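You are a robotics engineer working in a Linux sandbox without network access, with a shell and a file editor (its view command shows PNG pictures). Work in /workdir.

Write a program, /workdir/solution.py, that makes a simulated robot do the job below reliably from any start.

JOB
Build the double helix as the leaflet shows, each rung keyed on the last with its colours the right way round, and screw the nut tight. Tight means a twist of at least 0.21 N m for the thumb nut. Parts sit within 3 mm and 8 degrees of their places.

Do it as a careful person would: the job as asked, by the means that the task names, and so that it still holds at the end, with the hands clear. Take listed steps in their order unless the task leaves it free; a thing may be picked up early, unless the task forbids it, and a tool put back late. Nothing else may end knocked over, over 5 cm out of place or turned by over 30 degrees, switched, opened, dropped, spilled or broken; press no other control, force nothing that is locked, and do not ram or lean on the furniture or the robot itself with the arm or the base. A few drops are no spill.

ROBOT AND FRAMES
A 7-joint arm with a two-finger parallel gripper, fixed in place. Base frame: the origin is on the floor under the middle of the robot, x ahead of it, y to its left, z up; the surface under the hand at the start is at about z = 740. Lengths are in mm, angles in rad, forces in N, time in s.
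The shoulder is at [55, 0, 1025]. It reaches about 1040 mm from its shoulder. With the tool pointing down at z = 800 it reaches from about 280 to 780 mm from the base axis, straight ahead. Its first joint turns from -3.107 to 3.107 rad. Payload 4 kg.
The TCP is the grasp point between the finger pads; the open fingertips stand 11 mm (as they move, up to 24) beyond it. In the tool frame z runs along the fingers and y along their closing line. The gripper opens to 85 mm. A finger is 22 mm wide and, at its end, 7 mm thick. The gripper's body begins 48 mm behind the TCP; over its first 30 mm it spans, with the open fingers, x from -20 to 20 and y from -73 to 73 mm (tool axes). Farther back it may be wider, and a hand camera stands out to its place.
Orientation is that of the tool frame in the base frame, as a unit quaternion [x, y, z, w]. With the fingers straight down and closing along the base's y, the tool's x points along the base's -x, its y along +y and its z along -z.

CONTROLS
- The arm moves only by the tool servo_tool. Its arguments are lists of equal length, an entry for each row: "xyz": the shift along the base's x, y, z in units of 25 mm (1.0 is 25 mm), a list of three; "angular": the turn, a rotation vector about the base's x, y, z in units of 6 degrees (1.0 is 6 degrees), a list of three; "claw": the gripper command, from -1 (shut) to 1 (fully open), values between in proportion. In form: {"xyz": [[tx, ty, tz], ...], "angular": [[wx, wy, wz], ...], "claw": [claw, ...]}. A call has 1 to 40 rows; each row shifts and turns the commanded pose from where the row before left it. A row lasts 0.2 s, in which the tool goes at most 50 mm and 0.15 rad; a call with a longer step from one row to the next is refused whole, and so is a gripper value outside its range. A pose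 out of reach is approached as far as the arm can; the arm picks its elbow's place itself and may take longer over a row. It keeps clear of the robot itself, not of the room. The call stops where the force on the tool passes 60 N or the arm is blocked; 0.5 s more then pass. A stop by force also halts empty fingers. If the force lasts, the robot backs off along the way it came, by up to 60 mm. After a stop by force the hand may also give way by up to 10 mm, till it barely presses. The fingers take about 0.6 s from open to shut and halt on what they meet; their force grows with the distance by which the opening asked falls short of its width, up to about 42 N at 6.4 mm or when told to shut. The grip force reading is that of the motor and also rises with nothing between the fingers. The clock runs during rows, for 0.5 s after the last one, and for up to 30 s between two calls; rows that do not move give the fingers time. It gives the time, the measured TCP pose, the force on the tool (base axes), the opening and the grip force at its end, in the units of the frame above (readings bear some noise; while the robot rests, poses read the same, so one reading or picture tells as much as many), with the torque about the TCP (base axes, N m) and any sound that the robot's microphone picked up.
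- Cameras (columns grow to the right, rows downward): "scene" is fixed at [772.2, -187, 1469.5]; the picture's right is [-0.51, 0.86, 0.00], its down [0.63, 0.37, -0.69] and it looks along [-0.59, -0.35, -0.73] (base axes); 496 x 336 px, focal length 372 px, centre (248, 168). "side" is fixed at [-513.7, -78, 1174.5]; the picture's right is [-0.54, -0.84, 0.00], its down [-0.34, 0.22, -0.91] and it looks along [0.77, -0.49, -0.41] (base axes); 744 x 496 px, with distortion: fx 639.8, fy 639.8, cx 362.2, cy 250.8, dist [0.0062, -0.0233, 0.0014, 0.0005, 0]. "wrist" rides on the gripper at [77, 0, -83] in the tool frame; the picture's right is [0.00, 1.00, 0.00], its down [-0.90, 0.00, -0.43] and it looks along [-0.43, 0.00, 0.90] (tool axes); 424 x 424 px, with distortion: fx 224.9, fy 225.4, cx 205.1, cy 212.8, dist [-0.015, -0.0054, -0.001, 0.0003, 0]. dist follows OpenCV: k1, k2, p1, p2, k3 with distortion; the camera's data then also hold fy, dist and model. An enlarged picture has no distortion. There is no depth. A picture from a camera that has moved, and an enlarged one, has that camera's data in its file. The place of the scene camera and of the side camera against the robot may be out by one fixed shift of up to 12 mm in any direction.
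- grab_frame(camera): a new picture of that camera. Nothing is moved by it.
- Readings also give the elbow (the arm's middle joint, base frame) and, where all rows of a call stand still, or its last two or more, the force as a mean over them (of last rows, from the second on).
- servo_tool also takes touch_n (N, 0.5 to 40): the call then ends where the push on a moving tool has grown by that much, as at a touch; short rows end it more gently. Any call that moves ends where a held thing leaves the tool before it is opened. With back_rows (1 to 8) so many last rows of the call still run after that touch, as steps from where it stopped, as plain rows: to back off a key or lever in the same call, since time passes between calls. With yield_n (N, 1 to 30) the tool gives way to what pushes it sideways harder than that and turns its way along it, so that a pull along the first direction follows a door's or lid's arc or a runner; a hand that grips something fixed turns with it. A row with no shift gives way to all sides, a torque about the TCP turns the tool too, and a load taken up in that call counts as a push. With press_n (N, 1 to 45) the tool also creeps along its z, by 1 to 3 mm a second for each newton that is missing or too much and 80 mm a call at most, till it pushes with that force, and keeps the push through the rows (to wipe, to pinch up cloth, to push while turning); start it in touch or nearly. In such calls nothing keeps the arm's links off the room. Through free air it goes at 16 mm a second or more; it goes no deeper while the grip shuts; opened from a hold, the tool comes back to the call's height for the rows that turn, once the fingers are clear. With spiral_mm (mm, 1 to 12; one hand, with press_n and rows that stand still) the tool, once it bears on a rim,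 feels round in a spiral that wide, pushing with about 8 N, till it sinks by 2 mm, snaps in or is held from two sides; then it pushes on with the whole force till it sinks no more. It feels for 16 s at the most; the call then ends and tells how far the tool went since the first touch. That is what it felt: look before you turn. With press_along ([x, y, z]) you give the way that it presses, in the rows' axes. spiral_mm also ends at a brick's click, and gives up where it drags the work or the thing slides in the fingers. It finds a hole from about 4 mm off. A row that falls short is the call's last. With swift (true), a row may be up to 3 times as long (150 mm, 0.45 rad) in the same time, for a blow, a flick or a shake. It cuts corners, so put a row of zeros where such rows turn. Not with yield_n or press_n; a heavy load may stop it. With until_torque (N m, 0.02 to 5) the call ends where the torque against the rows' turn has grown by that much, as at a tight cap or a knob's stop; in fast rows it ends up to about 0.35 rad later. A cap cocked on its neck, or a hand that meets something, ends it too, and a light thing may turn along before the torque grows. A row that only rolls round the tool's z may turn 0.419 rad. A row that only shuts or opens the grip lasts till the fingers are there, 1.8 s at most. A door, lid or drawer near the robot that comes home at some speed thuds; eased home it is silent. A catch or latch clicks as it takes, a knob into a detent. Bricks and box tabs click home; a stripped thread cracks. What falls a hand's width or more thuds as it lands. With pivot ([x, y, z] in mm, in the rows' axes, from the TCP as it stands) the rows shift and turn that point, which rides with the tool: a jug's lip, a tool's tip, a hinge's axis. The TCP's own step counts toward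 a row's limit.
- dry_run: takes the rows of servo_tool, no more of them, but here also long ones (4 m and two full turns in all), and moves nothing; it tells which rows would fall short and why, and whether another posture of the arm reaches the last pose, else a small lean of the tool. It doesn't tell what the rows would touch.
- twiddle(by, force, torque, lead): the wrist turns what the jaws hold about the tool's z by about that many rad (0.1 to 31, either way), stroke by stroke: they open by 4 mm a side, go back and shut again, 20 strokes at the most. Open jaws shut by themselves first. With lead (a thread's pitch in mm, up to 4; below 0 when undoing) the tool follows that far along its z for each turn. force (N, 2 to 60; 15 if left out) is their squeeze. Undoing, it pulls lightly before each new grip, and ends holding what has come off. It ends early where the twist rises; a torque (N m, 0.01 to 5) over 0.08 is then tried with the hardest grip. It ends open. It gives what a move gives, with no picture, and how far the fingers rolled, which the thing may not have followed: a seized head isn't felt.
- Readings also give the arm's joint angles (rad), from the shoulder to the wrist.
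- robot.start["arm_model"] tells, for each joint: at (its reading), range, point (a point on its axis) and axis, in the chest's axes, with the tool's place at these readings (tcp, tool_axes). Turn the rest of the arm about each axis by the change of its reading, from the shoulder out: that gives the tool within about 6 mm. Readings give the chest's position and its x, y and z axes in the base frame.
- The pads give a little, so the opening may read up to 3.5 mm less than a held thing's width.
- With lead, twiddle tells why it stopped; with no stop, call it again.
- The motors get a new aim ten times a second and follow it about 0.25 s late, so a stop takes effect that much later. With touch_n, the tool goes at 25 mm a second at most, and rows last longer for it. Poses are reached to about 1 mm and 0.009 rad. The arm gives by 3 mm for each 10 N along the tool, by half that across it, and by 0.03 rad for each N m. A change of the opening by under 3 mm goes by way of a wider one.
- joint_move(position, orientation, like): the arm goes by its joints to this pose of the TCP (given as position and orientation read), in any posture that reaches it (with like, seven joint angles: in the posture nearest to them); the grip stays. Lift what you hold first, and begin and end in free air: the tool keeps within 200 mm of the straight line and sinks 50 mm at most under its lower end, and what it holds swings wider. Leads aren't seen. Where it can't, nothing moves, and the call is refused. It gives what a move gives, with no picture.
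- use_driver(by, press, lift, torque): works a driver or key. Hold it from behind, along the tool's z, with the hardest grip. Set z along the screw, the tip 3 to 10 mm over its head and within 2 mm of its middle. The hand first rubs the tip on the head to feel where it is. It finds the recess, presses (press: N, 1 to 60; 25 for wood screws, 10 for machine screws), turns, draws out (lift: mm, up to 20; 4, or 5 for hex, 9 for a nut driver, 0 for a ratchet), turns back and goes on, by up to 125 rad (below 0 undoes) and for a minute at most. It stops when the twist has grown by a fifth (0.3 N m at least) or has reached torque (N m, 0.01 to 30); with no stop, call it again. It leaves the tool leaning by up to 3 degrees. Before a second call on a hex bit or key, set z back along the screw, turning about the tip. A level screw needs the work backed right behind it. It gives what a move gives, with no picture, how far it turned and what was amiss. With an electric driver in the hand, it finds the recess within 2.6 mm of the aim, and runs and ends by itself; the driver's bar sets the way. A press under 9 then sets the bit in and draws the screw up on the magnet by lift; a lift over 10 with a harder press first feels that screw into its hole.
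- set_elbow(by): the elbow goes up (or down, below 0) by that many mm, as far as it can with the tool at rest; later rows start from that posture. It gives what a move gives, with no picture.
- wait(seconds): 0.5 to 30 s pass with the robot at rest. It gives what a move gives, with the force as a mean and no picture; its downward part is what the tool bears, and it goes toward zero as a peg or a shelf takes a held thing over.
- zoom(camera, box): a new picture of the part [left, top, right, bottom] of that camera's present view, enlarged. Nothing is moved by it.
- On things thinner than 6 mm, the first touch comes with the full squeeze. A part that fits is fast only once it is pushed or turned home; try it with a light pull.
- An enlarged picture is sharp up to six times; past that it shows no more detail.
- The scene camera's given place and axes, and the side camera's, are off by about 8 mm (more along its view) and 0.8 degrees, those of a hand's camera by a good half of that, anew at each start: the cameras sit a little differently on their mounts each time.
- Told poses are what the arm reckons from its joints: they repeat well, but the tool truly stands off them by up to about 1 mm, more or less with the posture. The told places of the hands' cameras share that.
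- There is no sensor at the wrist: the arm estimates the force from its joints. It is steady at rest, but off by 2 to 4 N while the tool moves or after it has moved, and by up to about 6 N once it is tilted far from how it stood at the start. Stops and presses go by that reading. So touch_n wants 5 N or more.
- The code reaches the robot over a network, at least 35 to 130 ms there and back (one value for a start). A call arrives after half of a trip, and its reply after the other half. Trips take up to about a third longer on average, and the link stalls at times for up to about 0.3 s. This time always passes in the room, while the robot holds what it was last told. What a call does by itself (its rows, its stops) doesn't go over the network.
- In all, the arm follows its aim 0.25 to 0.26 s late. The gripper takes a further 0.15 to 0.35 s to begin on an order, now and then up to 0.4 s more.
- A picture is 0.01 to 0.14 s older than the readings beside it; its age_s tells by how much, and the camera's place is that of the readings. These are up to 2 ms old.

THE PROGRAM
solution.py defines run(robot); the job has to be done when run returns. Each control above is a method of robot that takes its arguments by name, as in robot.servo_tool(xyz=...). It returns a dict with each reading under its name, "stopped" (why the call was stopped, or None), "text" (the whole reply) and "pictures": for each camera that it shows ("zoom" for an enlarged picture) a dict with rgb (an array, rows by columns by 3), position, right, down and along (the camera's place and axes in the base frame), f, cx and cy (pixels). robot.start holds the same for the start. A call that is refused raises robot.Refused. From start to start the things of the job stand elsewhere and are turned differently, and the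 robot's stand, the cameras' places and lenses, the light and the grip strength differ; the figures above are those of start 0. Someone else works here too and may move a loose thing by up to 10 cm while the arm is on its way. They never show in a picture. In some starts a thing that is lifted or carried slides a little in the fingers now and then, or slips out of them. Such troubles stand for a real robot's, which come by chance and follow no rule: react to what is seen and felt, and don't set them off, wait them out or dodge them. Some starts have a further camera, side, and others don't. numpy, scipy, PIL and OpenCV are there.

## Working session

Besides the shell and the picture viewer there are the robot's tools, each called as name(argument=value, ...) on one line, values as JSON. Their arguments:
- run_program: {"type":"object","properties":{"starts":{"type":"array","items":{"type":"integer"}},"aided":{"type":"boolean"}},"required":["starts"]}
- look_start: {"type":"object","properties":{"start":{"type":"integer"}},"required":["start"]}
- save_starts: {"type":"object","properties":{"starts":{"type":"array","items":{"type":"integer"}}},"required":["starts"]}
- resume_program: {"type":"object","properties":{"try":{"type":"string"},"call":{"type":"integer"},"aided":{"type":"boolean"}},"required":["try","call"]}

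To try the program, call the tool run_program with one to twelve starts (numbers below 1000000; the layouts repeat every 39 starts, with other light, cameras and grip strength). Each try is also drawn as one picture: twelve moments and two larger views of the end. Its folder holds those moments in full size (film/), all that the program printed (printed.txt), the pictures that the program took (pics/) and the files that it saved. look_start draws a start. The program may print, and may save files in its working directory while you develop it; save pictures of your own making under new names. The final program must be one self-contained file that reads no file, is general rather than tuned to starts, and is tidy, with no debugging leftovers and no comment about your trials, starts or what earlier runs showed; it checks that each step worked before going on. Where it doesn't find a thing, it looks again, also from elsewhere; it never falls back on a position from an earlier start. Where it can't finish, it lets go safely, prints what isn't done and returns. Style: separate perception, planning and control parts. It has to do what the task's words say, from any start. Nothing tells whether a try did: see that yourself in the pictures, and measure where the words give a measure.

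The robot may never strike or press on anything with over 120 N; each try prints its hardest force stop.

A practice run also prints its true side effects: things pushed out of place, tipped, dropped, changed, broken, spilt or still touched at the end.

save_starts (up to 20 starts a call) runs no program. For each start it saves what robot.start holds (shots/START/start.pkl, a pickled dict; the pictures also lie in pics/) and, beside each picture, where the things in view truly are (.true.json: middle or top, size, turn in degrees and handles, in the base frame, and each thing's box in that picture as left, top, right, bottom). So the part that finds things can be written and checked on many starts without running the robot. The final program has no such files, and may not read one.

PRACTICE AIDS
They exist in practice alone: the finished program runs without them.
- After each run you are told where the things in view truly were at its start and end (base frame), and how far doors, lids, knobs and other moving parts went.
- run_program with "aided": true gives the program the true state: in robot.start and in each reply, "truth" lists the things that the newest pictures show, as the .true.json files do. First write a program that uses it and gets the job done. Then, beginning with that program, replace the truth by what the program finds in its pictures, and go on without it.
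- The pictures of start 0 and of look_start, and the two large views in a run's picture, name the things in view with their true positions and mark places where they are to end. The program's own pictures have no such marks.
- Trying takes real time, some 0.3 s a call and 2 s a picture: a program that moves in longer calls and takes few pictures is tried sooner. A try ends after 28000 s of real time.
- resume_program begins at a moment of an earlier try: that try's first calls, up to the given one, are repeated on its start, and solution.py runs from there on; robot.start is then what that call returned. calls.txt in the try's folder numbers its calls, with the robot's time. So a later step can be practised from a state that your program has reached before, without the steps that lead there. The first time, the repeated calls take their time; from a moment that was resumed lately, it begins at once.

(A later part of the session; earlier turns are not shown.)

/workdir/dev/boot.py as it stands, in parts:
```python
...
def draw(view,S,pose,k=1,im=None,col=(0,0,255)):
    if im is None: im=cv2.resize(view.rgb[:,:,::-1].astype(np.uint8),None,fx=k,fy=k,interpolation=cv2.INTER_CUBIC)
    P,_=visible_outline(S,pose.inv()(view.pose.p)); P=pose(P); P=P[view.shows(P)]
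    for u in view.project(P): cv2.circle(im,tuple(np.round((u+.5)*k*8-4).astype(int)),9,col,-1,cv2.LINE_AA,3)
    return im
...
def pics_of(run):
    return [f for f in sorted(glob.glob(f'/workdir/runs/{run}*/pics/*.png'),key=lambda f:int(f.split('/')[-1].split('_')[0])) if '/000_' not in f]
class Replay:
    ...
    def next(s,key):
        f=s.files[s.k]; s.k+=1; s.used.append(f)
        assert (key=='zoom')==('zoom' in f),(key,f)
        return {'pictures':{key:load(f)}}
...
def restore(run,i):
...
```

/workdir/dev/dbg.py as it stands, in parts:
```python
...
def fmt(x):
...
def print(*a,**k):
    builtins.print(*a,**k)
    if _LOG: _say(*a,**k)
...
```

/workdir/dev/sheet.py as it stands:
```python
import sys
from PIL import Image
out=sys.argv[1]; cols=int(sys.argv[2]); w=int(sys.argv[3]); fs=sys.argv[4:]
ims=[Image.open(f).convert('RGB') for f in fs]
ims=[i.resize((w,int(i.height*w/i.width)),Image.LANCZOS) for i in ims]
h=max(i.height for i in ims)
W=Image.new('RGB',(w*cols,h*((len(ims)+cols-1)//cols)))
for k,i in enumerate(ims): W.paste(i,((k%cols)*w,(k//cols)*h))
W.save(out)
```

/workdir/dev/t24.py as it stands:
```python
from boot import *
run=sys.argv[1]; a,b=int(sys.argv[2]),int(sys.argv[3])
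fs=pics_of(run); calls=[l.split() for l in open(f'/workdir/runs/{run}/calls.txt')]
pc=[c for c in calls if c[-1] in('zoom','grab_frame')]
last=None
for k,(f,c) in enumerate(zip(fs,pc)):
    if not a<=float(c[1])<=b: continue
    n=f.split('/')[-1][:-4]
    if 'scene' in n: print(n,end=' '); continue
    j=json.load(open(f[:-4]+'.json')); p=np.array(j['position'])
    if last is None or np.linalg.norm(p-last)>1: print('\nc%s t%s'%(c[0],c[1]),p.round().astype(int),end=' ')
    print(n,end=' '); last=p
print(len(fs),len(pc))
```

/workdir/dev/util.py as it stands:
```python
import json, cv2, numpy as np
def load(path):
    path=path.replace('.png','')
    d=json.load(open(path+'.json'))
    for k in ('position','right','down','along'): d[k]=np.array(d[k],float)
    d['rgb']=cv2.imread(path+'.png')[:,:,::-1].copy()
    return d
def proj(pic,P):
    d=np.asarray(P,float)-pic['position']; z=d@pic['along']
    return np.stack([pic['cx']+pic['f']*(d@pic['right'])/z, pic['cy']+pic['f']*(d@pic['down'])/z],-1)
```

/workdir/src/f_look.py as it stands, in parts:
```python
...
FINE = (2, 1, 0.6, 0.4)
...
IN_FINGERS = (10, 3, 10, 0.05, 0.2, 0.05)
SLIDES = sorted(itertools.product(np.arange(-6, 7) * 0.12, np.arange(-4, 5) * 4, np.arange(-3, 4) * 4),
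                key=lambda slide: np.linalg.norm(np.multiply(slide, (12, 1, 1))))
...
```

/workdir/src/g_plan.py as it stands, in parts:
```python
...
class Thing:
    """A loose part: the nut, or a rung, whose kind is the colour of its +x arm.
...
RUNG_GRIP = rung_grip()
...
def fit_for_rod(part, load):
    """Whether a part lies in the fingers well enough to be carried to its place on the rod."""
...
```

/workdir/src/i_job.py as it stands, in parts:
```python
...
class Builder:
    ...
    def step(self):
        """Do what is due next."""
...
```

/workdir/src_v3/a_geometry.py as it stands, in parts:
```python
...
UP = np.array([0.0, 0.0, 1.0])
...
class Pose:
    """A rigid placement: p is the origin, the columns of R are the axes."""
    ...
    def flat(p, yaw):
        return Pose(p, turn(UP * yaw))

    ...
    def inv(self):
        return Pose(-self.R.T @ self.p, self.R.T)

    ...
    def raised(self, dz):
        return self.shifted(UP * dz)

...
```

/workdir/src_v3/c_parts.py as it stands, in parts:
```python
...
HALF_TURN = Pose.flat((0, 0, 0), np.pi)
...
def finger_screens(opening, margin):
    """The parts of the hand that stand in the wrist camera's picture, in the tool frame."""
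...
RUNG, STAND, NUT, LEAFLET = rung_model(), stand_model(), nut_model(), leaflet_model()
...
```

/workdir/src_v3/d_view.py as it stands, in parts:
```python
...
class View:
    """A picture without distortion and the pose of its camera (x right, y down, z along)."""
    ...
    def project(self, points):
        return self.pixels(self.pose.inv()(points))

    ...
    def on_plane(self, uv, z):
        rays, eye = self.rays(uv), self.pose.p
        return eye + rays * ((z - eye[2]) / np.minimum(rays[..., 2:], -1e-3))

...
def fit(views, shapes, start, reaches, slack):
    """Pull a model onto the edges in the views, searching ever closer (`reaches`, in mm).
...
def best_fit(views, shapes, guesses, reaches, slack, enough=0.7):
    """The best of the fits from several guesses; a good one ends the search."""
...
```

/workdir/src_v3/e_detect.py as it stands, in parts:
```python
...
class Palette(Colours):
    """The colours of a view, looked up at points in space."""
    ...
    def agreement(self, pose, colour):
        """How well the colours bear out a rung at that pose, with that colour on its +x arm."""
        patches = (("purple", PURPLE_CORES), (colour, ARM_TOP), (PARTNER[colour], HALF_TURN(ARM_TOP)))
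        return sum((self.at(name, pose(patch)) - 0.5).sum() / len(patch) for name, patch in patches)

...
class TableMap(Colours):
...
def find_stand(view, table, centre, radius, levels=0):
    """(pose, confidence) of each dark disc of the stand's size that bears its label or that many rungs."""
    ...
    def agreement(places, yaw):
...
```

```bash
cd /workdir && cat > dev/t27.py <<'E'
exec(open('/workdir/dev/boot.py').read())
P='/workdir/runs/041_start28/pics/'
sn=pickle.load(open('/workdir/runs/042_start28/snaps.pkl','rb'))[22]
mount=Pose(sn['mount'][1],sn['mount'][2])
w0=View(load(P+'000_wrist.png'))
pk=pickle.load(open('/workdir/shots/0/start.pkl','rb'))
look,_,_=restore('042_start28',22)
rob=look.eyes.robot
# camera in the tool frame, from a snapshot of the same start
v=View(load(rob.files[sn['pic']])); cam=look.eyes.hand.pose.inv()@v.told
print('cam',fmt(cam))
def view(n):
    pic=load(P+'%03d_zoom.png'%n); tool=View(pic).told@cam.inv()
    return View(pic,mount,[(finger_screens(14,1.0),tool)]),tool
v70,tool=view(70); v71,_=view(71)
rung=Pose.flat((668,-299.4,739.8),np.radians(141.3))@HALF_TURN
ld=tool.raised(-30).inv()@rung
print('tool',fmt(tool),'load',fmt(ld), 'hold',fmt(ld.inv()))
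pose,q=fit([v70],RUNG,tool@ld,FINE,IN_FINGERS); print('first',q,fmt(tool.inv()@pose))
ims=[draw(v70,RUNG,pose,1)]
slid=[tool@Pose.step((x,0,z+18,0,p,0))@Pose(-UP*18)@ld for p,x,z in SLIDES]
pal=Palette(v71); slid.sort(key=lambda g:-pal.agreement(g,'yellow'))
for g in slid[:40]:
    p2,q2=fit([v71],RUNG,g,(4,3)+FINE,IN_FINGERS); print('%.2f'%pal.agreement(g,'yellow'),fmt(tool.inv()@g),'->',fmt(tool.inv()@p2),'%.2f'%q2, '%.2f'%pal.agreement(p2,'yellow'))
p2,q2=best_fit([v71],RUNG,slid[:40],(4,3)+FINE,IN_FINGERS); ims.append(draw(v71,RUNG,p2,1))
p3,q3=fit([v71],RUNG,tool@ld,FINE,IN_FINGERS); print('true start in wide',q3,fmt(tool.inv()@p3),pal.agreement(p3,'yellow')); ims.append(draw(v71,RUNG,p3,1))
cv2.imwrite('/tmp/o.png',np.hstack([cv2.resize(i,(560,560)) for i in ims]))
E
python dev/t27.py
```

```text
cam <76.9 -0.1 -83.0|-25.5 -0.0 90.1>
tool <642.7 -277.7 799.2|-0.0 19.7 140.5> load <-21.5 -0.7 38.9|0.2 -19.7 179.2> hold <-33.4 1.1 29.4|-0.0 19.7 179.2>
first 0.21641791044776118 <-23.0 -0.9 40.5|-1.3 -19.9 178.2>
0.07 <-13.4 -0.7 46.5|0.7 -47.2 178.9> -> <-18.5 -1.5 53.4|1.9 -48.9 178.6> 0.44 0.12
0.07 <-9.4 -0.7 42.5|0.7 -47.2 178.9> -> <-12.2 -0.3 45.9|0.8 -47.3 -179.3> 0.55 0.07
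0.07 <-13.4 -0.7 42.5|0.7 -47.2 178.9> -> <-9.6 -0.2 38.4|-0.9 -49.4 -180.0> 0.47 0.07
0.07 <-9.4 -0.7 38.5|0.7 -47.2 178.9> -> <-9.0 -0.1 37.7|-0.3 -49.3 180.0> 0.50 0.07
0.07 <-17.4 -0.7 50.5|0.7 -47.2 178.9> -> <-14.9 -2.6 49.8|2.3 -50.8 178.0> 0.57 0.05
0.07 <-5.4 -0.7 38.5|0.7 -47.2 178.9> -> <-11.8 -0.5 45.4|-0.5 -46.7 -179.3> 0.45 0.07
0.07 <-13.9 -0.7 43.4|0.9 -54.1 178.7> -> <-13.2 -0.6 46.3|3.1 -57.6 176.1> 0.63 -0.38
0.07 <-9.9 -0.7 39.4|0.9 -54.1 178.7> -> <-11.9 -0.1 43.7|3.0 -56.8 174.5> 0.65 -0.10
0.07 <-9.9 -0.7 55.4|0.9 -54.1 178.7> -> <-13.2 0.5 65.1|-0.2 -55.5 -180.0> 0.58 -0.24
0.07 <-5.4 -0.7 34.5|0.7 -47.2 178.9> -> <-8.1 -0.2 37.0|-1.0 -49.4 179.8> 0.40 0.07
0.07 <-17.9 -0.7 47.4|0.9 -54.1 178.7> -> <-16.6 -1.3 45.2|1.6 -53.7 177.9> 0.43 0.08
0.07 <-9.9 -0.7 35.4|0.9 -54.1 178.7> -> <-10.5 -0.5 36.9|0.7 -54.0 179.0> 0.36 0.07
0.07 <-21.4 -0.7 54.5|0.7 -47.2 178.9> -> <-26.5 1.2 59.0|3.8 -46.7 174.4> 0.54 -0.01
0.07 <-13.9 -0.7 59.4|0.9 -54.1 178.7> -> <-13.7 0.6 65.7|-0.2 -55.3 -180.0> 0.50 -0.24
0.07 <-21.4 -0.7 58.5|0.7 -47.2 178.9> -> <-25.5 -1.6 61.0|3.1 -48.8 177.1> 0.49 0.12
0.07 <-21.9 -0.7 51.4|0.9 -54.1 178.7> -> <-20.4 0.2 49.6|2.8 -54.5 175.1> 0.57 0.05
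0.07 <-21.9 -0.7 55.4|0.9 -54.1 178.7> -> <-25.3 0.2 66.5|3.5 -61.3 175.2> 0.51 -0.20
0.07 <-25.4 -0.7 58.5|0.7 -47.2 178.9> -> <-27.3 -1.7 60.2|1.7 -46.9 179.9> 0.50 0.08
0.06 <-10.4 -0.7 51.9|1.2 -61.0 178.5> -> <-16.8 -1.9 65.8|-4.3 -68.8 -174.5> 0.46 -0.70
0.06 <-17.4 -0.7 54.5|0.7 -47.2 178.9> -> <-18.6 -0.3 56.6|1.7 -47.1 179.0> 0.43 0.02
0.06 <2.1 -0.7 39.4|0.9 -54.1 178.7> -> <3.3 -1.4 33.9|1.3 -52.1 177.1> 0.38 -0.92
0.05 <-1.9 -0.7 43.4|0.9 -54.1 178.7> -> <-7.2 0.2 47.4|0.8 -52.5 179.5> 0.36 -0.59
0.05 <-5.9 -0.7 35.4|0.9 -54.1 178.7> -> <-11.0 -0.2 42.0|0.5 -56.5 179.2> 0.58 -0.14
0.05 <1.6 -0.7 35.9|1.2 -61.0 178.5> -> <8.5 2.2 34.5|6.4 -66.2 171.8> 0.42 -0.74
0.05 <-14.4 -0.7 55.9|1.2 -61.0 178.5> -> <-17.1 0.4 68.1|2.7 -70.7 175.6> 0.51 -0.95
0.05 <-18.4 -0.7 43.9|1.2 -61.0 178.5> -> <-14.2 -1.8 41.5|-1.1 -62.1 -177.5> 0.49 -0.18
0.04 <-18.4 -0.7 59.9|1.2 -61.0 178.5> -> <-22.0 1.0 68.2|5.7 -65.8 172.5> 0.50 -0.36
0.03 <-5.9 -0.7 51.4|0.9 -54.1 178.7> -> <-13.4 0.6 65.3|-0.2 -55.4 180.0> 0.50 -0.24
0.03 <-6.4 -0.7 47.9|1.2 -61.0 178.5> -> <-3.2 -3.0 41.8|-5.0 -57.4 -174.3> 0.40 -0.22
0.03 <-2.4 -0.7 39.9|1.2 -61.0 178.5> -> <-5.3 0.4 45.0|1.6 -64.1 177.7> 0.48 -0.10
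0.03 <-1.4 -0.7 34.5|0.7 -47.2 178.9> -> <2.3 0.5 29.2|1.7 -46.5 175.3> 0.37 -0.20
0.02 <-13.4 -0.7 50.5|0.7 -47.2 178.9> -> <-20.8 2.1 59.2|0.5 -44.4 176.4> 0.36 -0.03
0.02 <-6.4 -0.7 43.9|1.2 -61.0 178.5> -> <-5.7 0.1 45.5|4.9 -63.9 172.7> 0.54 -0.14
0.02 <-13.9 -0.7 39.4|0.9 -54.1 178.7> -> <-11.6 -0.6 36.7|0.7 -52.9 179.0> 0.36 -0.19
0.02 <-20.7 -0.7 57.2|0.6 -40.3 179.0> -> <-15.8 0.1 52.0|3.0 -42.4 177.8> 0.37 0.02
0.02 <-14.4 -0.7 39.9|1.2 -61.0 178.5> -> <-8.0 -2.6 35.3|-2.0 -61.0 -177.5> 0.39 -0.11
0.01 <-16.7 -0.7 53.2|0.6 -40.3 179.0> -> <-13.4 0.2 49.4|1.3 -42.7 179.2> 0.26 -0.04
0.01 <-9.9 -0.7 59.4|0.9 -54.1 178.7> -> <-14.7 -0.4 66.9|1.5 -55.3 178.1> 0.43 -0.14
-0.00 <-16.7 -0.7 57.2|0.6 -40.3 179.0> -> <-18.5 0.3 59.4|-0.5 -40.2 -178.0> 0.26 -0.00
-0.01 <-14.4 -0.7 59.9|1.2 -61.0 178.5> -> <-17.4 -3.2 56.8|-0.4 -53.8 -178.3> 0.58 -0.59
true start in wide 0.2468354430379747 <-22.7 -1.6 40.6|-2.6 -19.9 178.8> -1.1785714285714286
```

View /tmp/o.png

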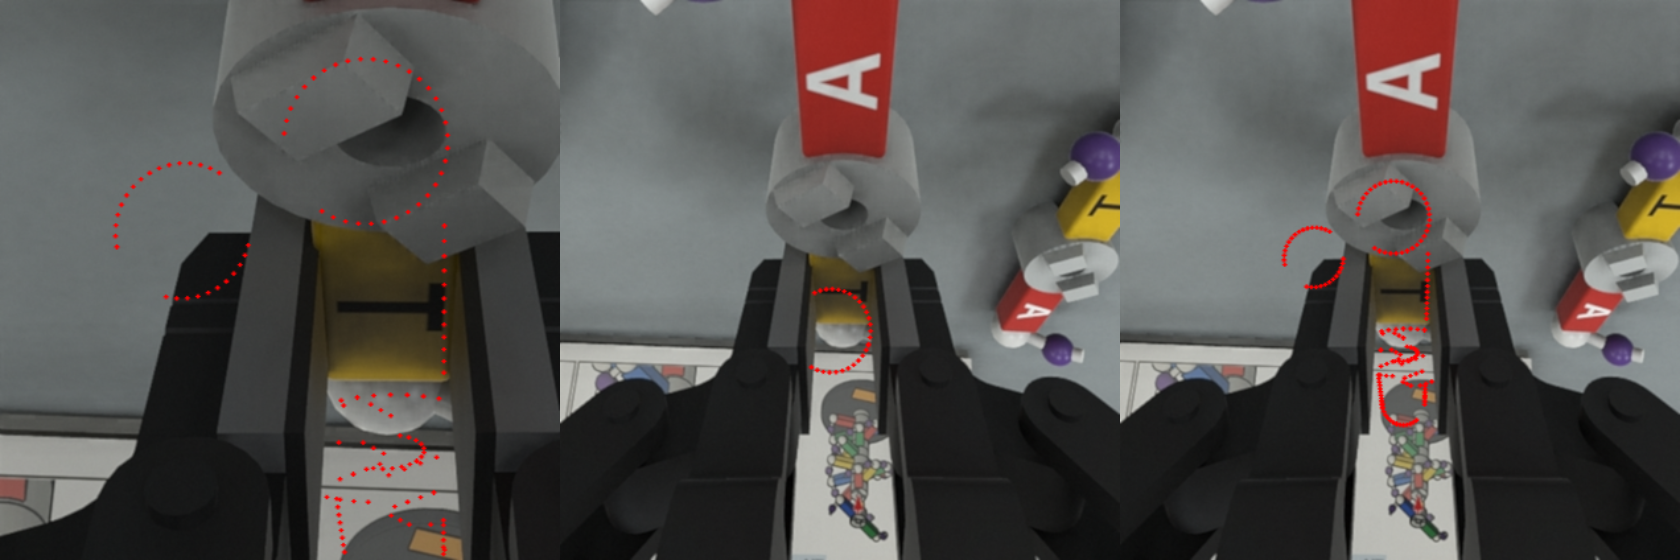

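```bash
cd /workdir && P=runs/041_start28/pics; python dev/sheet.py /tmp/s28.png 4 420 $P/059_scene.png $P/062_wrist.png $P/063_zoom.png $P/072_scene.png; python dev/t24.py 041_start28 80 106
```

```text
051_scene 055_scene 057_scene 059_scene 
c52 t98.8 [ 564 -215  874] 062_wrist 063_zoom 
c59 t105.5 [ 565 -214  851] 070_zoom 071_zoom 364 364
```

View /tmp/s28.png

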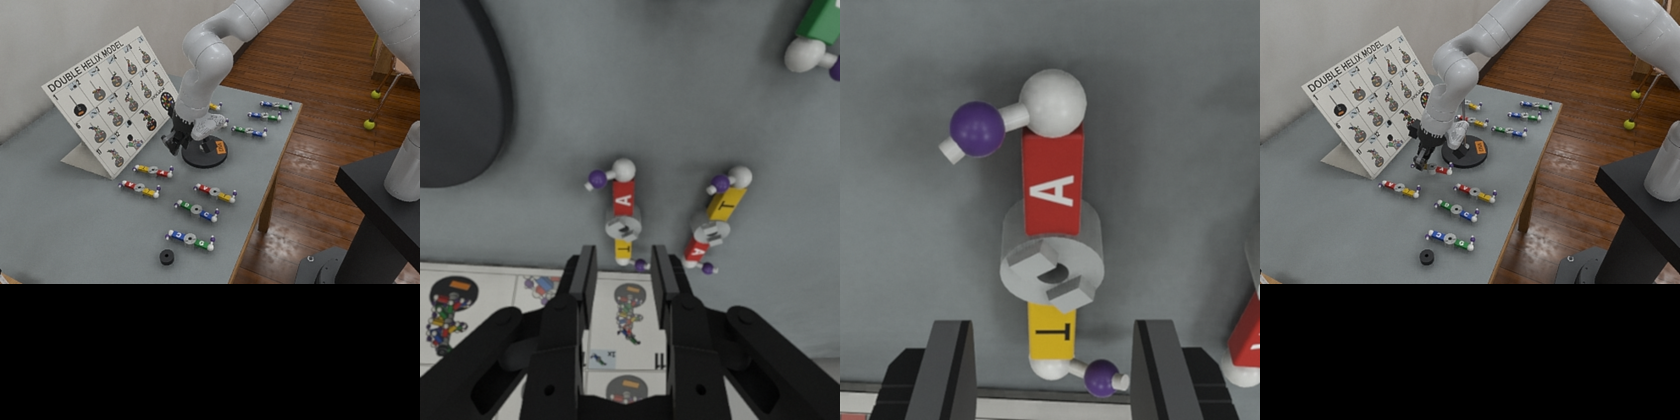

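```bash
cd /workdir && cat runs/041_start23/printed.txt; cat dev/t24.py; cat > dev/t28.py <<'E'
exec(open('/workdir/dev/boot.py').read())
fs=[f for f in pics_of('041_start23') if 'scene' in f]
print(len(fs))
c=None
for f in fs:
    v=View(load(f))
    best=None
    for lv in (0,3,6,9):
        r=max(find_stand(v,740,np.array([500,-300,740.]) if c is None else c,700 if c is None else 120,lv),key=lambda x:x[1],default=None)
        if r and (best is None or r[1]>best[1]): best=r
    if best and best[1]>0.6:
        p=v.on_plane(v.project(best[0](UP*12)),752)
        if c is None: c=p
        print(f.split('/')[-1],(p-c)[:2].round(1),'%.2f'%best[1],end=' | ')
E
python dev/t28.py
```

```text
Setback: the blue and green rung has slid in the fingers.
Done: all rungs sit in their places and the nut is tight.
from boot import *
run=sys.argv[1]; a,b=int(sys.argv[2]),int(sys.argv[3])
fs=pics_of(run); calls=[l.split() for l in open(f'/workdir/runs/{run}/calls.txt')]
pc=[c for c in calls if c[-1] in('zoom','grab_frame')]
last=None
for k,(f,c) in enumerate(zip(fs,pc)):
    if not a<=float(c[1])<=b: continue
    n=f.split('/')[-1][:-4]
    if 'scene' in n: print(n,end=' '); continue
    j=json.load(open(f[:-4]+'.json')); p=np.array(j['position'])
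    if last is None or np.linalg.norm(p-last)>1: print('\nc%s t%s'%(c[0],c[1]),p.round().astype(int),end=' ')
    print(n,end=' '); last=p
print(len(fs),len(pc))
44
019_scene.png [0. 0.] 0.72 | 050_scene.png [-1.1 -0.5] 0.90 | 053_scene.png [-0.3 -0.3] 0.72 | 055_scene.png [-1.3 -0.7] 0.89 | 067_scene.png [-1.3 -0.7] 0.90 | 069_scene.png [-1.2 -0.7] 0.92 | 099_scene.png [-2.2 -1.1] 0.94 | 178_scene.png [-12.9   4.3] 0.94 | 179_scene.png [-12.8   4.2] 0.93 | 195_scene.png [-13.2   4.1] 0.84 | 197_scene.png [-12.8   4.3] 0.94 | 
```

```bash
cd /workdir && python dev/t24.py 041_start23 95 260 | head -60
```

```text
069_scene 
c64 t108.9 [ 211 -441 1082] 074_zoom 075_zoom 076_zoom 
c69 t111.3 [ 210 -440 1047] 080_zoom 
c73 t114.6 [ 211 -441 1024] 084_zoom 
c75 t122.0 [ 210 -441  856] 087_zoom 
c78 t124.4 [ 211 -441  846] 090_zoom 
c81 t127.3 [ 211 -441  891] 093_zoom 097_scene 099_scene 
c89 t137.1 [ -64 -344  906] 102_wrist 103_zoom 
c96 t143.5 [ -63 -345  880] 110_zoom 
c100 t157.5 [-115 -321  902] 115_zoom 
c108 t173.3 [  -1 -517  875] 125_wrist 126_zoom 
c115 t179.6 [  -1 -517  850] 132_zoom 133_zoom 
c119 t190.0 [ 124 -440 1077] 137_zoom 138_zoom 139_zoom 140_zoom 141_zoom 
c126 t194.1 [ 125 -437 1041] 144_zoom 145_zoom 150_scene 152_scene 
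c136 t210.4 [ 264 -446  918] 155_zoom 156_zoom 162_scene 
c146 t225.8 [ 411 -341 1239] 166_wrist 167_zoom 
c150 t231.3 [ 166 -416 1240] 171_wrist 
c153 t235.0 [ 181 -474 1240] 174_wrist 
c156 t240.3 [ -85 -468 1240] 177_wrist 178_scene 179_scene 182_scene 184_scene 
c166 t252.3 [ 320 -444  875] 187_wrist 188_zoom 
c173 t258.7 [ 320 -447  852] 194_zoom 195_scene 223 223
```

```bash
cd /workdir && P=runs/041_start23/pics; sed -n 112,137p runs/041_start23/calls.txt | tr '\n' ';'; python dev/sheet.py /tmp/s28.png 4 420 $P/125_wrist.png $P/132_zoom.png $P/133_zoom.png $P/137_zoom.png $P/138_zoom.png $P/139_zoom.png $P/140_zoom.png $P/141_zoom.png $P/144_zoom.png $P/145_zoom.png $P/150_scene.png $P/152_scene.png $P/155_zoom.png $P/156_zoom.png $P/162_scene.png $P/178_scene.png
```

```text
112 176.8 s servo_tool;113 178.2 s servo_tool;114 179.5 s servo_tool;115 179.6 s zoom;116 179.7 s zoom;117 188.8 s servo_tool;118 190.0 s wait;119 190.0 s zoom;120 190.1 s zoom;121 191.9 s zoom;122 192.0 s zoom;123 192.1 s zoom;124 193.3 s servo_tool;125 194.1 s servo_tool;126 194.1 s zoom;127 194.2 s zoom;128 200.0 s servo_tool;129 201.2 s wait;130 203.3 s servo_tool;131 203.3 s grab_frame;132 206.6 s servo_tool;133 206.7 s grab_frame;134 209.2 s servo_tool;135 210.3 s wait;136 210.4 s zoom;137 210.4 s zoom;
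```

View /tmp/s28.png

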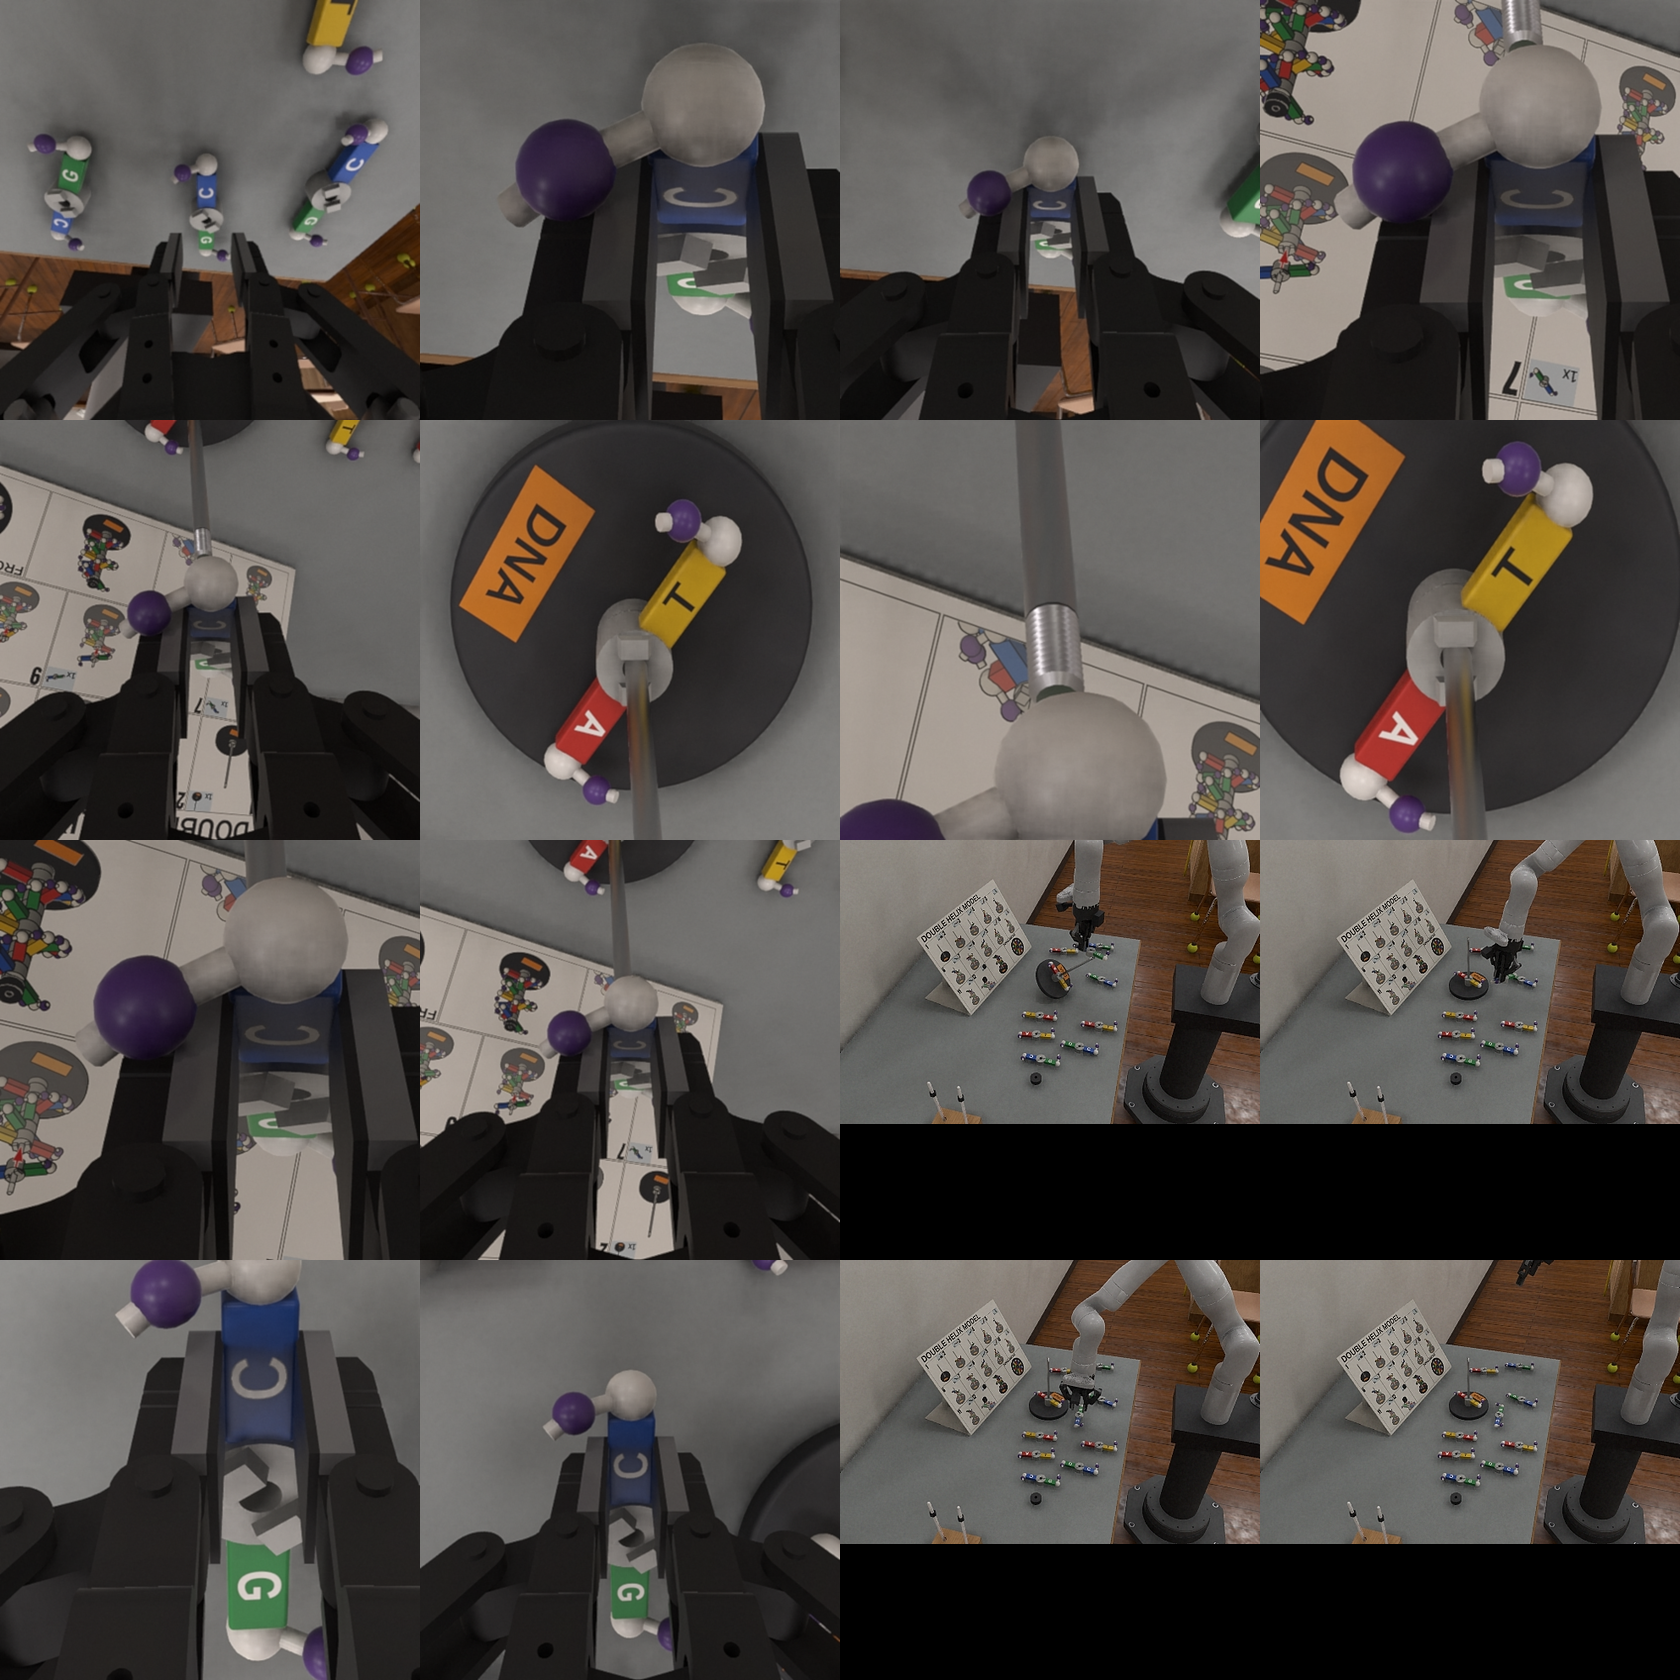

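```bash
cd /workdir && cat > dev/t29.py <<'E'
exec(open('/workdir/dev/boot.py').read())
P='/workdir/runs/041_start23/pics/'
sns=pickle.load(open('/workdir/runs/042_start23/snaps.pkl','rb'))
i=next(k for k,s in enumerate(sns) if s['name']=='held'); sn=sns[i]
mount=Pose(sn['mount'][1],sn['mount'][2])
look,_,_=restore('042_start23',i)
rob=look.eyes.robot
v=View(load(rob.files[sn['pic']])); cam=look.eyes.hand.pose.inv()@v.told
def view(n):
    pic=load(P+'%03d_zoom.png'%n); tool=View(pic).told@cam.inv()
    return View(pic,mount,[(finger_screens(14,1.0),tool)]),tool
ld=RUNG_GRIP.inv(); ims=[]
print('stand',fmt(look.scene.stand))
for a,b in ((132,133),(137,138),(144,145),(155,156)):
    va,tool=view(a); vb,_=view(b)
    pose,q=fit([va],RUNG,tool@ld,FINE,IN_FINGERS); print(a,'tool',fmt(tool),'first %.2f'%q,fmt(tool.inv()@pose))
    slid=[tool@Pose.step((x,0,z+18,0,p,0))@Pose(-UP*18)@ld for p,x,z in SLIDES]
    pal=Palette(vb); slid.sort(key=lambda g:-pal.agreement(g,'blue'))
    p2,q2=best_fit([vb],RUNG,slid[:40],(4,3)+FINE,IN_FINGERS); print('  wide %.2f'%q2,fmt(tool.inv()@p2),'agree %.2f'%pal.agreement(p2,'blue'))
    res=sorted([fit([va,vb],RUNG,g,(4,3)+FINE,IN_FINGERS) for g in slid[:25]],key=lambda f:-f[1])
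    for p3,q3 in res[:4]: print('     both %.2f'%q3,fmt(tool.inv()@p3),'agree %.2f'%pal.agreement(p3,'blue'),'world',fmt(p3))
    pose,q=max((pose,q),(p2,q2),key=lambda f:f[1]); ld=tool.inv()@pose
    print('  fit for rod',fit_for_rod(Thing('blue',pose),ld),'world',fmt(pose))
    ims.append(np.vstack([cv2.resize(draw(va,RUNG,p,1),(420,420)) for p in (pose,res[0][0])]))
cv2.imwrite('/tmp/o.png',np.hstack(ims))
im=cv2.imread(P+'150_scene.png'); cv2.imwrite('/tmp/o2.png',cv2.resize(im[60:230,200:380],None,fx=5,fy=5,interpolation=cv2.INTER_CUBIC))
E
python dev/t29.py
```

```text
stand <166.5 -567.0 740.1|0.0 0.0 -109.4>
132 tool <-20.6 -418.7 798.2|-0.2 19.9 -79.2> first 0.54 <-20.5 -0.5 38.0|2.1 22.2 0.1>
  wide 0.56 <-1.0 0.1 46.7|-0.2 58.6 0.0> agree -0.19
     both 0.57 <-31.7 1.5 21.5|2.3 -0.6 -2.7> agree -0.12 world <-29.1 -382.6 788.7|3.1 20.5 -76.3>
     both 0.53 <-14.1 -0.2 59.8|2.4 51.7 2.2> agree -0.05 world <-26.9 -385.7 746.7|1.5 -31.9 -80.6>
     both 0.53 <-13.5 -0.1 59.1|2.0 51.8 1.8> agree -0.05 world <-26.9 -386.5 747.2|1.2 -31.9 -80.3>
     both 0.52 <-32.6 0.2 20.6|0.9 -1.5 -0.6> agree -0.15 world <-28.0 -381.8 789.9|0.9 21.4 -78.5>
  fit for rod False world <-24.0 -402.2 754.6|-0.5 -38.7 -79.0>
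137 tool <155.9 -536.3 1026.4|-3.0 20.9 106.1> first 0.56 <-0.2 1.7 47.5|-3.7 60.0 -3.8>
  wide 0.89 <-11.2 0.9 49.5|-2.5 38.5 -0.8> agree -0.54
     both 0.87 <-11.1 0.8 49.3|-2.3 38.5 -0.8> agree -0.55 world <166.9 -562.2 984.4|-5.0 -17.4 108.7>
     both 0.87 <-11.1 0.8 49.3|-2.3 38.5 -0.8> agree -0.55 world <166.9 -562.2 984.4|-5.0 -17.4 108.7>
     both 0.87 <-11.1 0.8 49.3|-2.3 38.5 -0.8> agree -0.55 world <166.9 -562.2 984.4|-5.0 -17.4 108.7>
     both 0.87 <-11.1 0.8 49.3|-2.3 38.5 -0.8> agree -0.55 world <166.9 -562.2 984.4|-5.0 -17.4 108.7>
  fit for rod False world <167.0 -562.4 984.3|-5.1 -17.4 108.7>
144 tool <156.6 -534.3 993.2|-2.6 22.2 105.8> first 0.90 <-11.0 0.7 49.2|-2.2 38.4 -0.6>
  wide 0.90 <-11.1 0.5 49.3|-1.9 38.4 -0.5> agree -0.52
     both 0.54 <-10.0 0.5 54.3|-0.2 51.8 -0.1> agree -0.25 world <167.7 -562.1 946.7|-2.9 -29.6 108.3>
     both 0.52 <-34.1 1.5 12.4|0.1 -9.8 -1.6> agree -0.13 world <168.5 -568.6 994.6|-2.0 32.0 107.2>
     both 0.52 <-26.0 2.6 26.7|4.0 8.1 -4.2> agree -0.19 world <169.6 -566.0 978.4|3.1 14.2 110.5>
     both 0.51 <-6.6 0.2 49.4|1.1 52.3 -1.5> agree -0.15 world <165.8 -557.4 949.9|-0.9 -30.0 109.3>
  fit for rod False world <167.3 -561.1 951.8|-4.6 -16.2 108.0>
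155 tool <216.8 -445.4 815.3|-0.6 -18.2 -2.3> first 0.22 <-15.2 -0.6 53.8|-0.3 37.6 0.3>
  wide 0.98 <-24.8 -0.6 33.3|2.9 2.2 0.2> agree 0.59
     both 0.97 <-24.8 -0.6 33.2|2.9 2.2 0.2> agree 0.59 world <203.7 -444.6 776.0|2.4 -20.4 -2.4>
     both 0.97 <-24.8 -0.6 33.2|2.9 2.2 0.2> agree 0.59 world <203.7 -444.6 776.0|2.4 -20.4 -2.4>
     both 0.97 <-24.8 -0.6 33.2|2.9 2.2 0.2> agree 0.59 world <203.7 -444.6 776.0|2.4 -20.4 -2.4>
     both 0.97 <-24.8 -0.6 33.2|2.9 2.2 0.2> agree 0.59 world <203.7 -444.6 776.0|2.4 -20.4 -2.4>
  fit for rod False world <203.7 -444.6 776.0|2.4 -20.4 -2.5>
```

View /tmp/o.png

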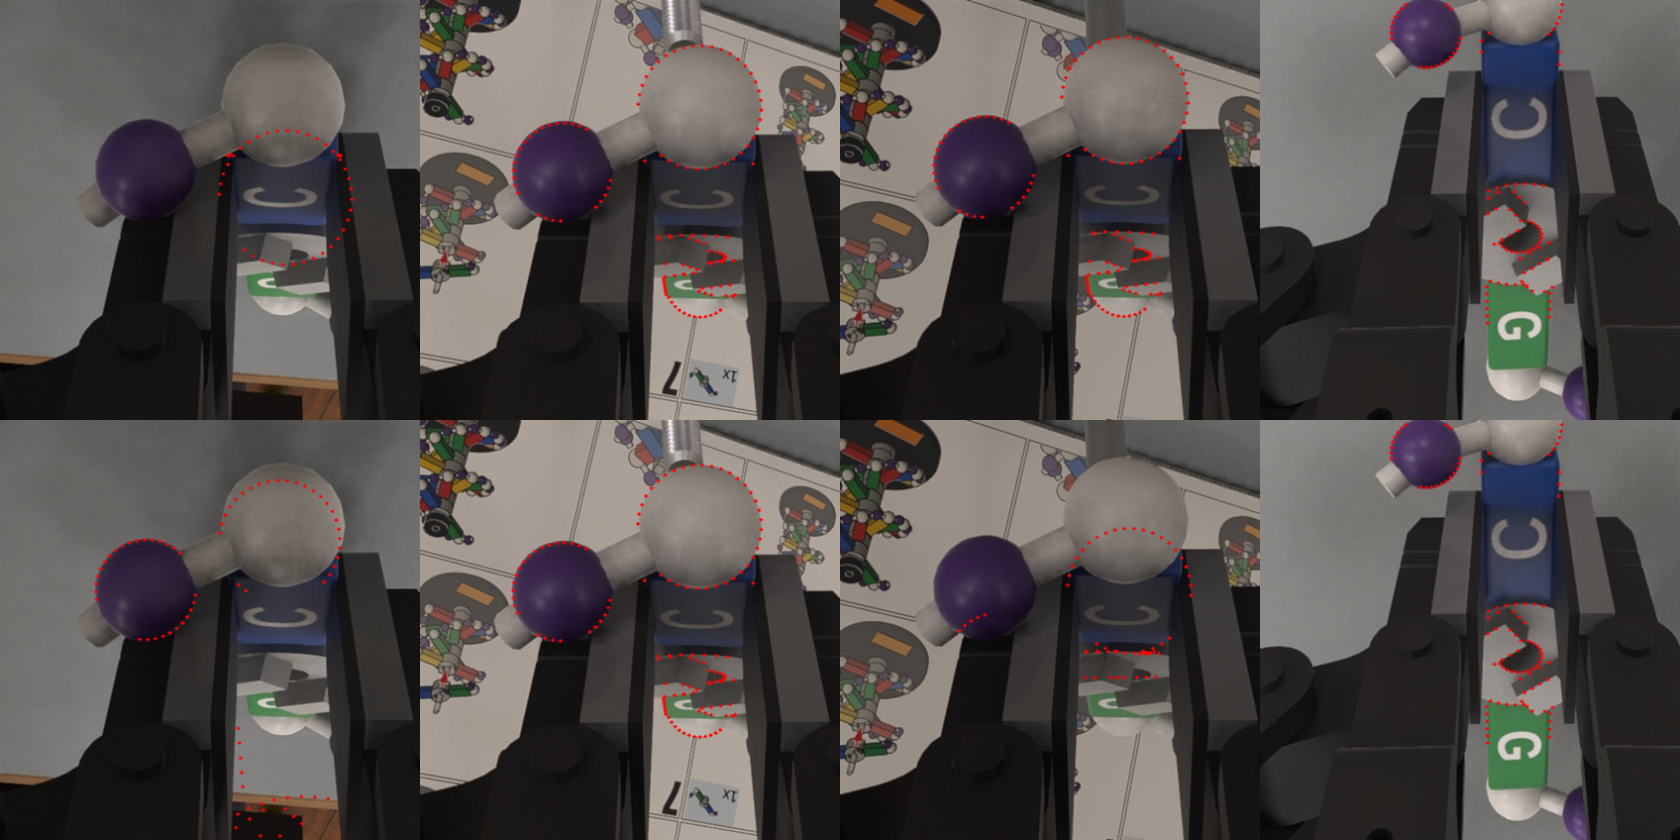

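View /tmp/o2.png

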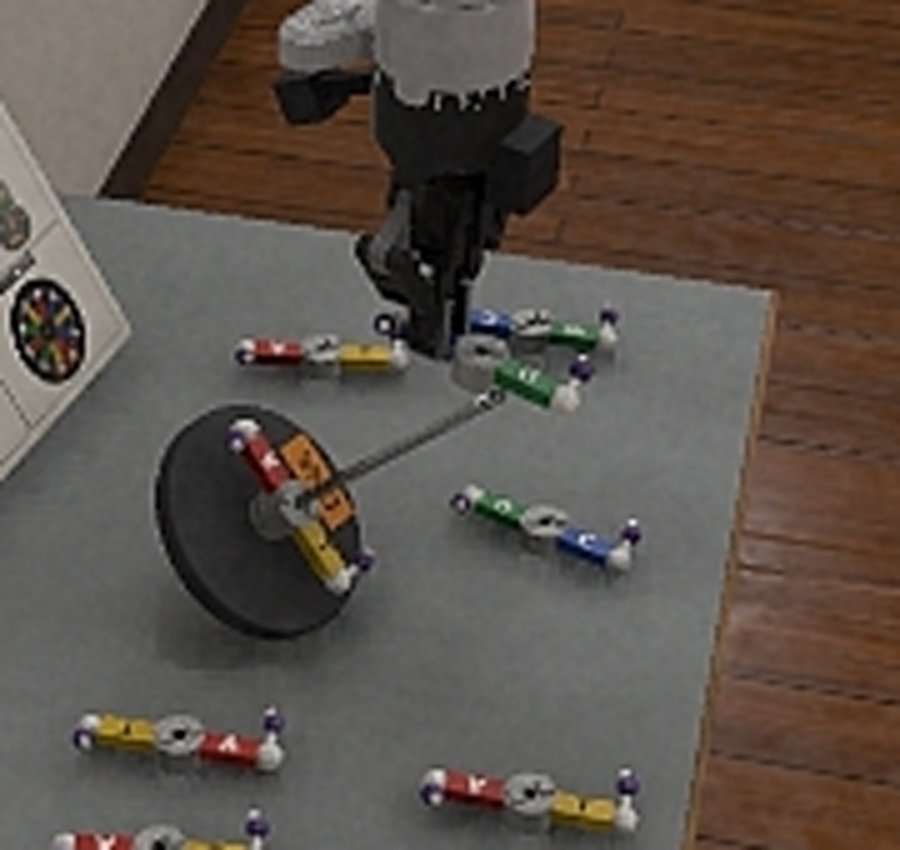

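```bash
cd /workdir && ls -d runs/*/snaps.pkl | wc -l; ls -d runs/*/trace.txt | cut -d/ -f2 | cut -d_ -f1 | sort | uniq -c | tr '\n' ' '; echo; cat runs/*/trace.txt | grep -o "held held [0-9.]*" | awk '{printf "%.2f\n", int($3*20)/20}' | sort | uniq -c; grep "held held 0\.[0-6]" runs/*/trace.txt | cut -c1-140 | head -90; nproc
```

```text
72
     12 040       2 042       1 043 
      2 0.65
     37 0.70
    120 0.75
    151 0.80
    263 0.85
    279 0.90
     51 0.95
     33 1.00
runs/040_start78/trace.txt:#147 held held 0.68 <-19.1 -0.3 40.1|0.7 23.9 -0.0>
runs/042_start28/trace.txt:#85 held held 0.69 <-20.4 0.3 38.1|-0.4 20.0 0.0>
2
```

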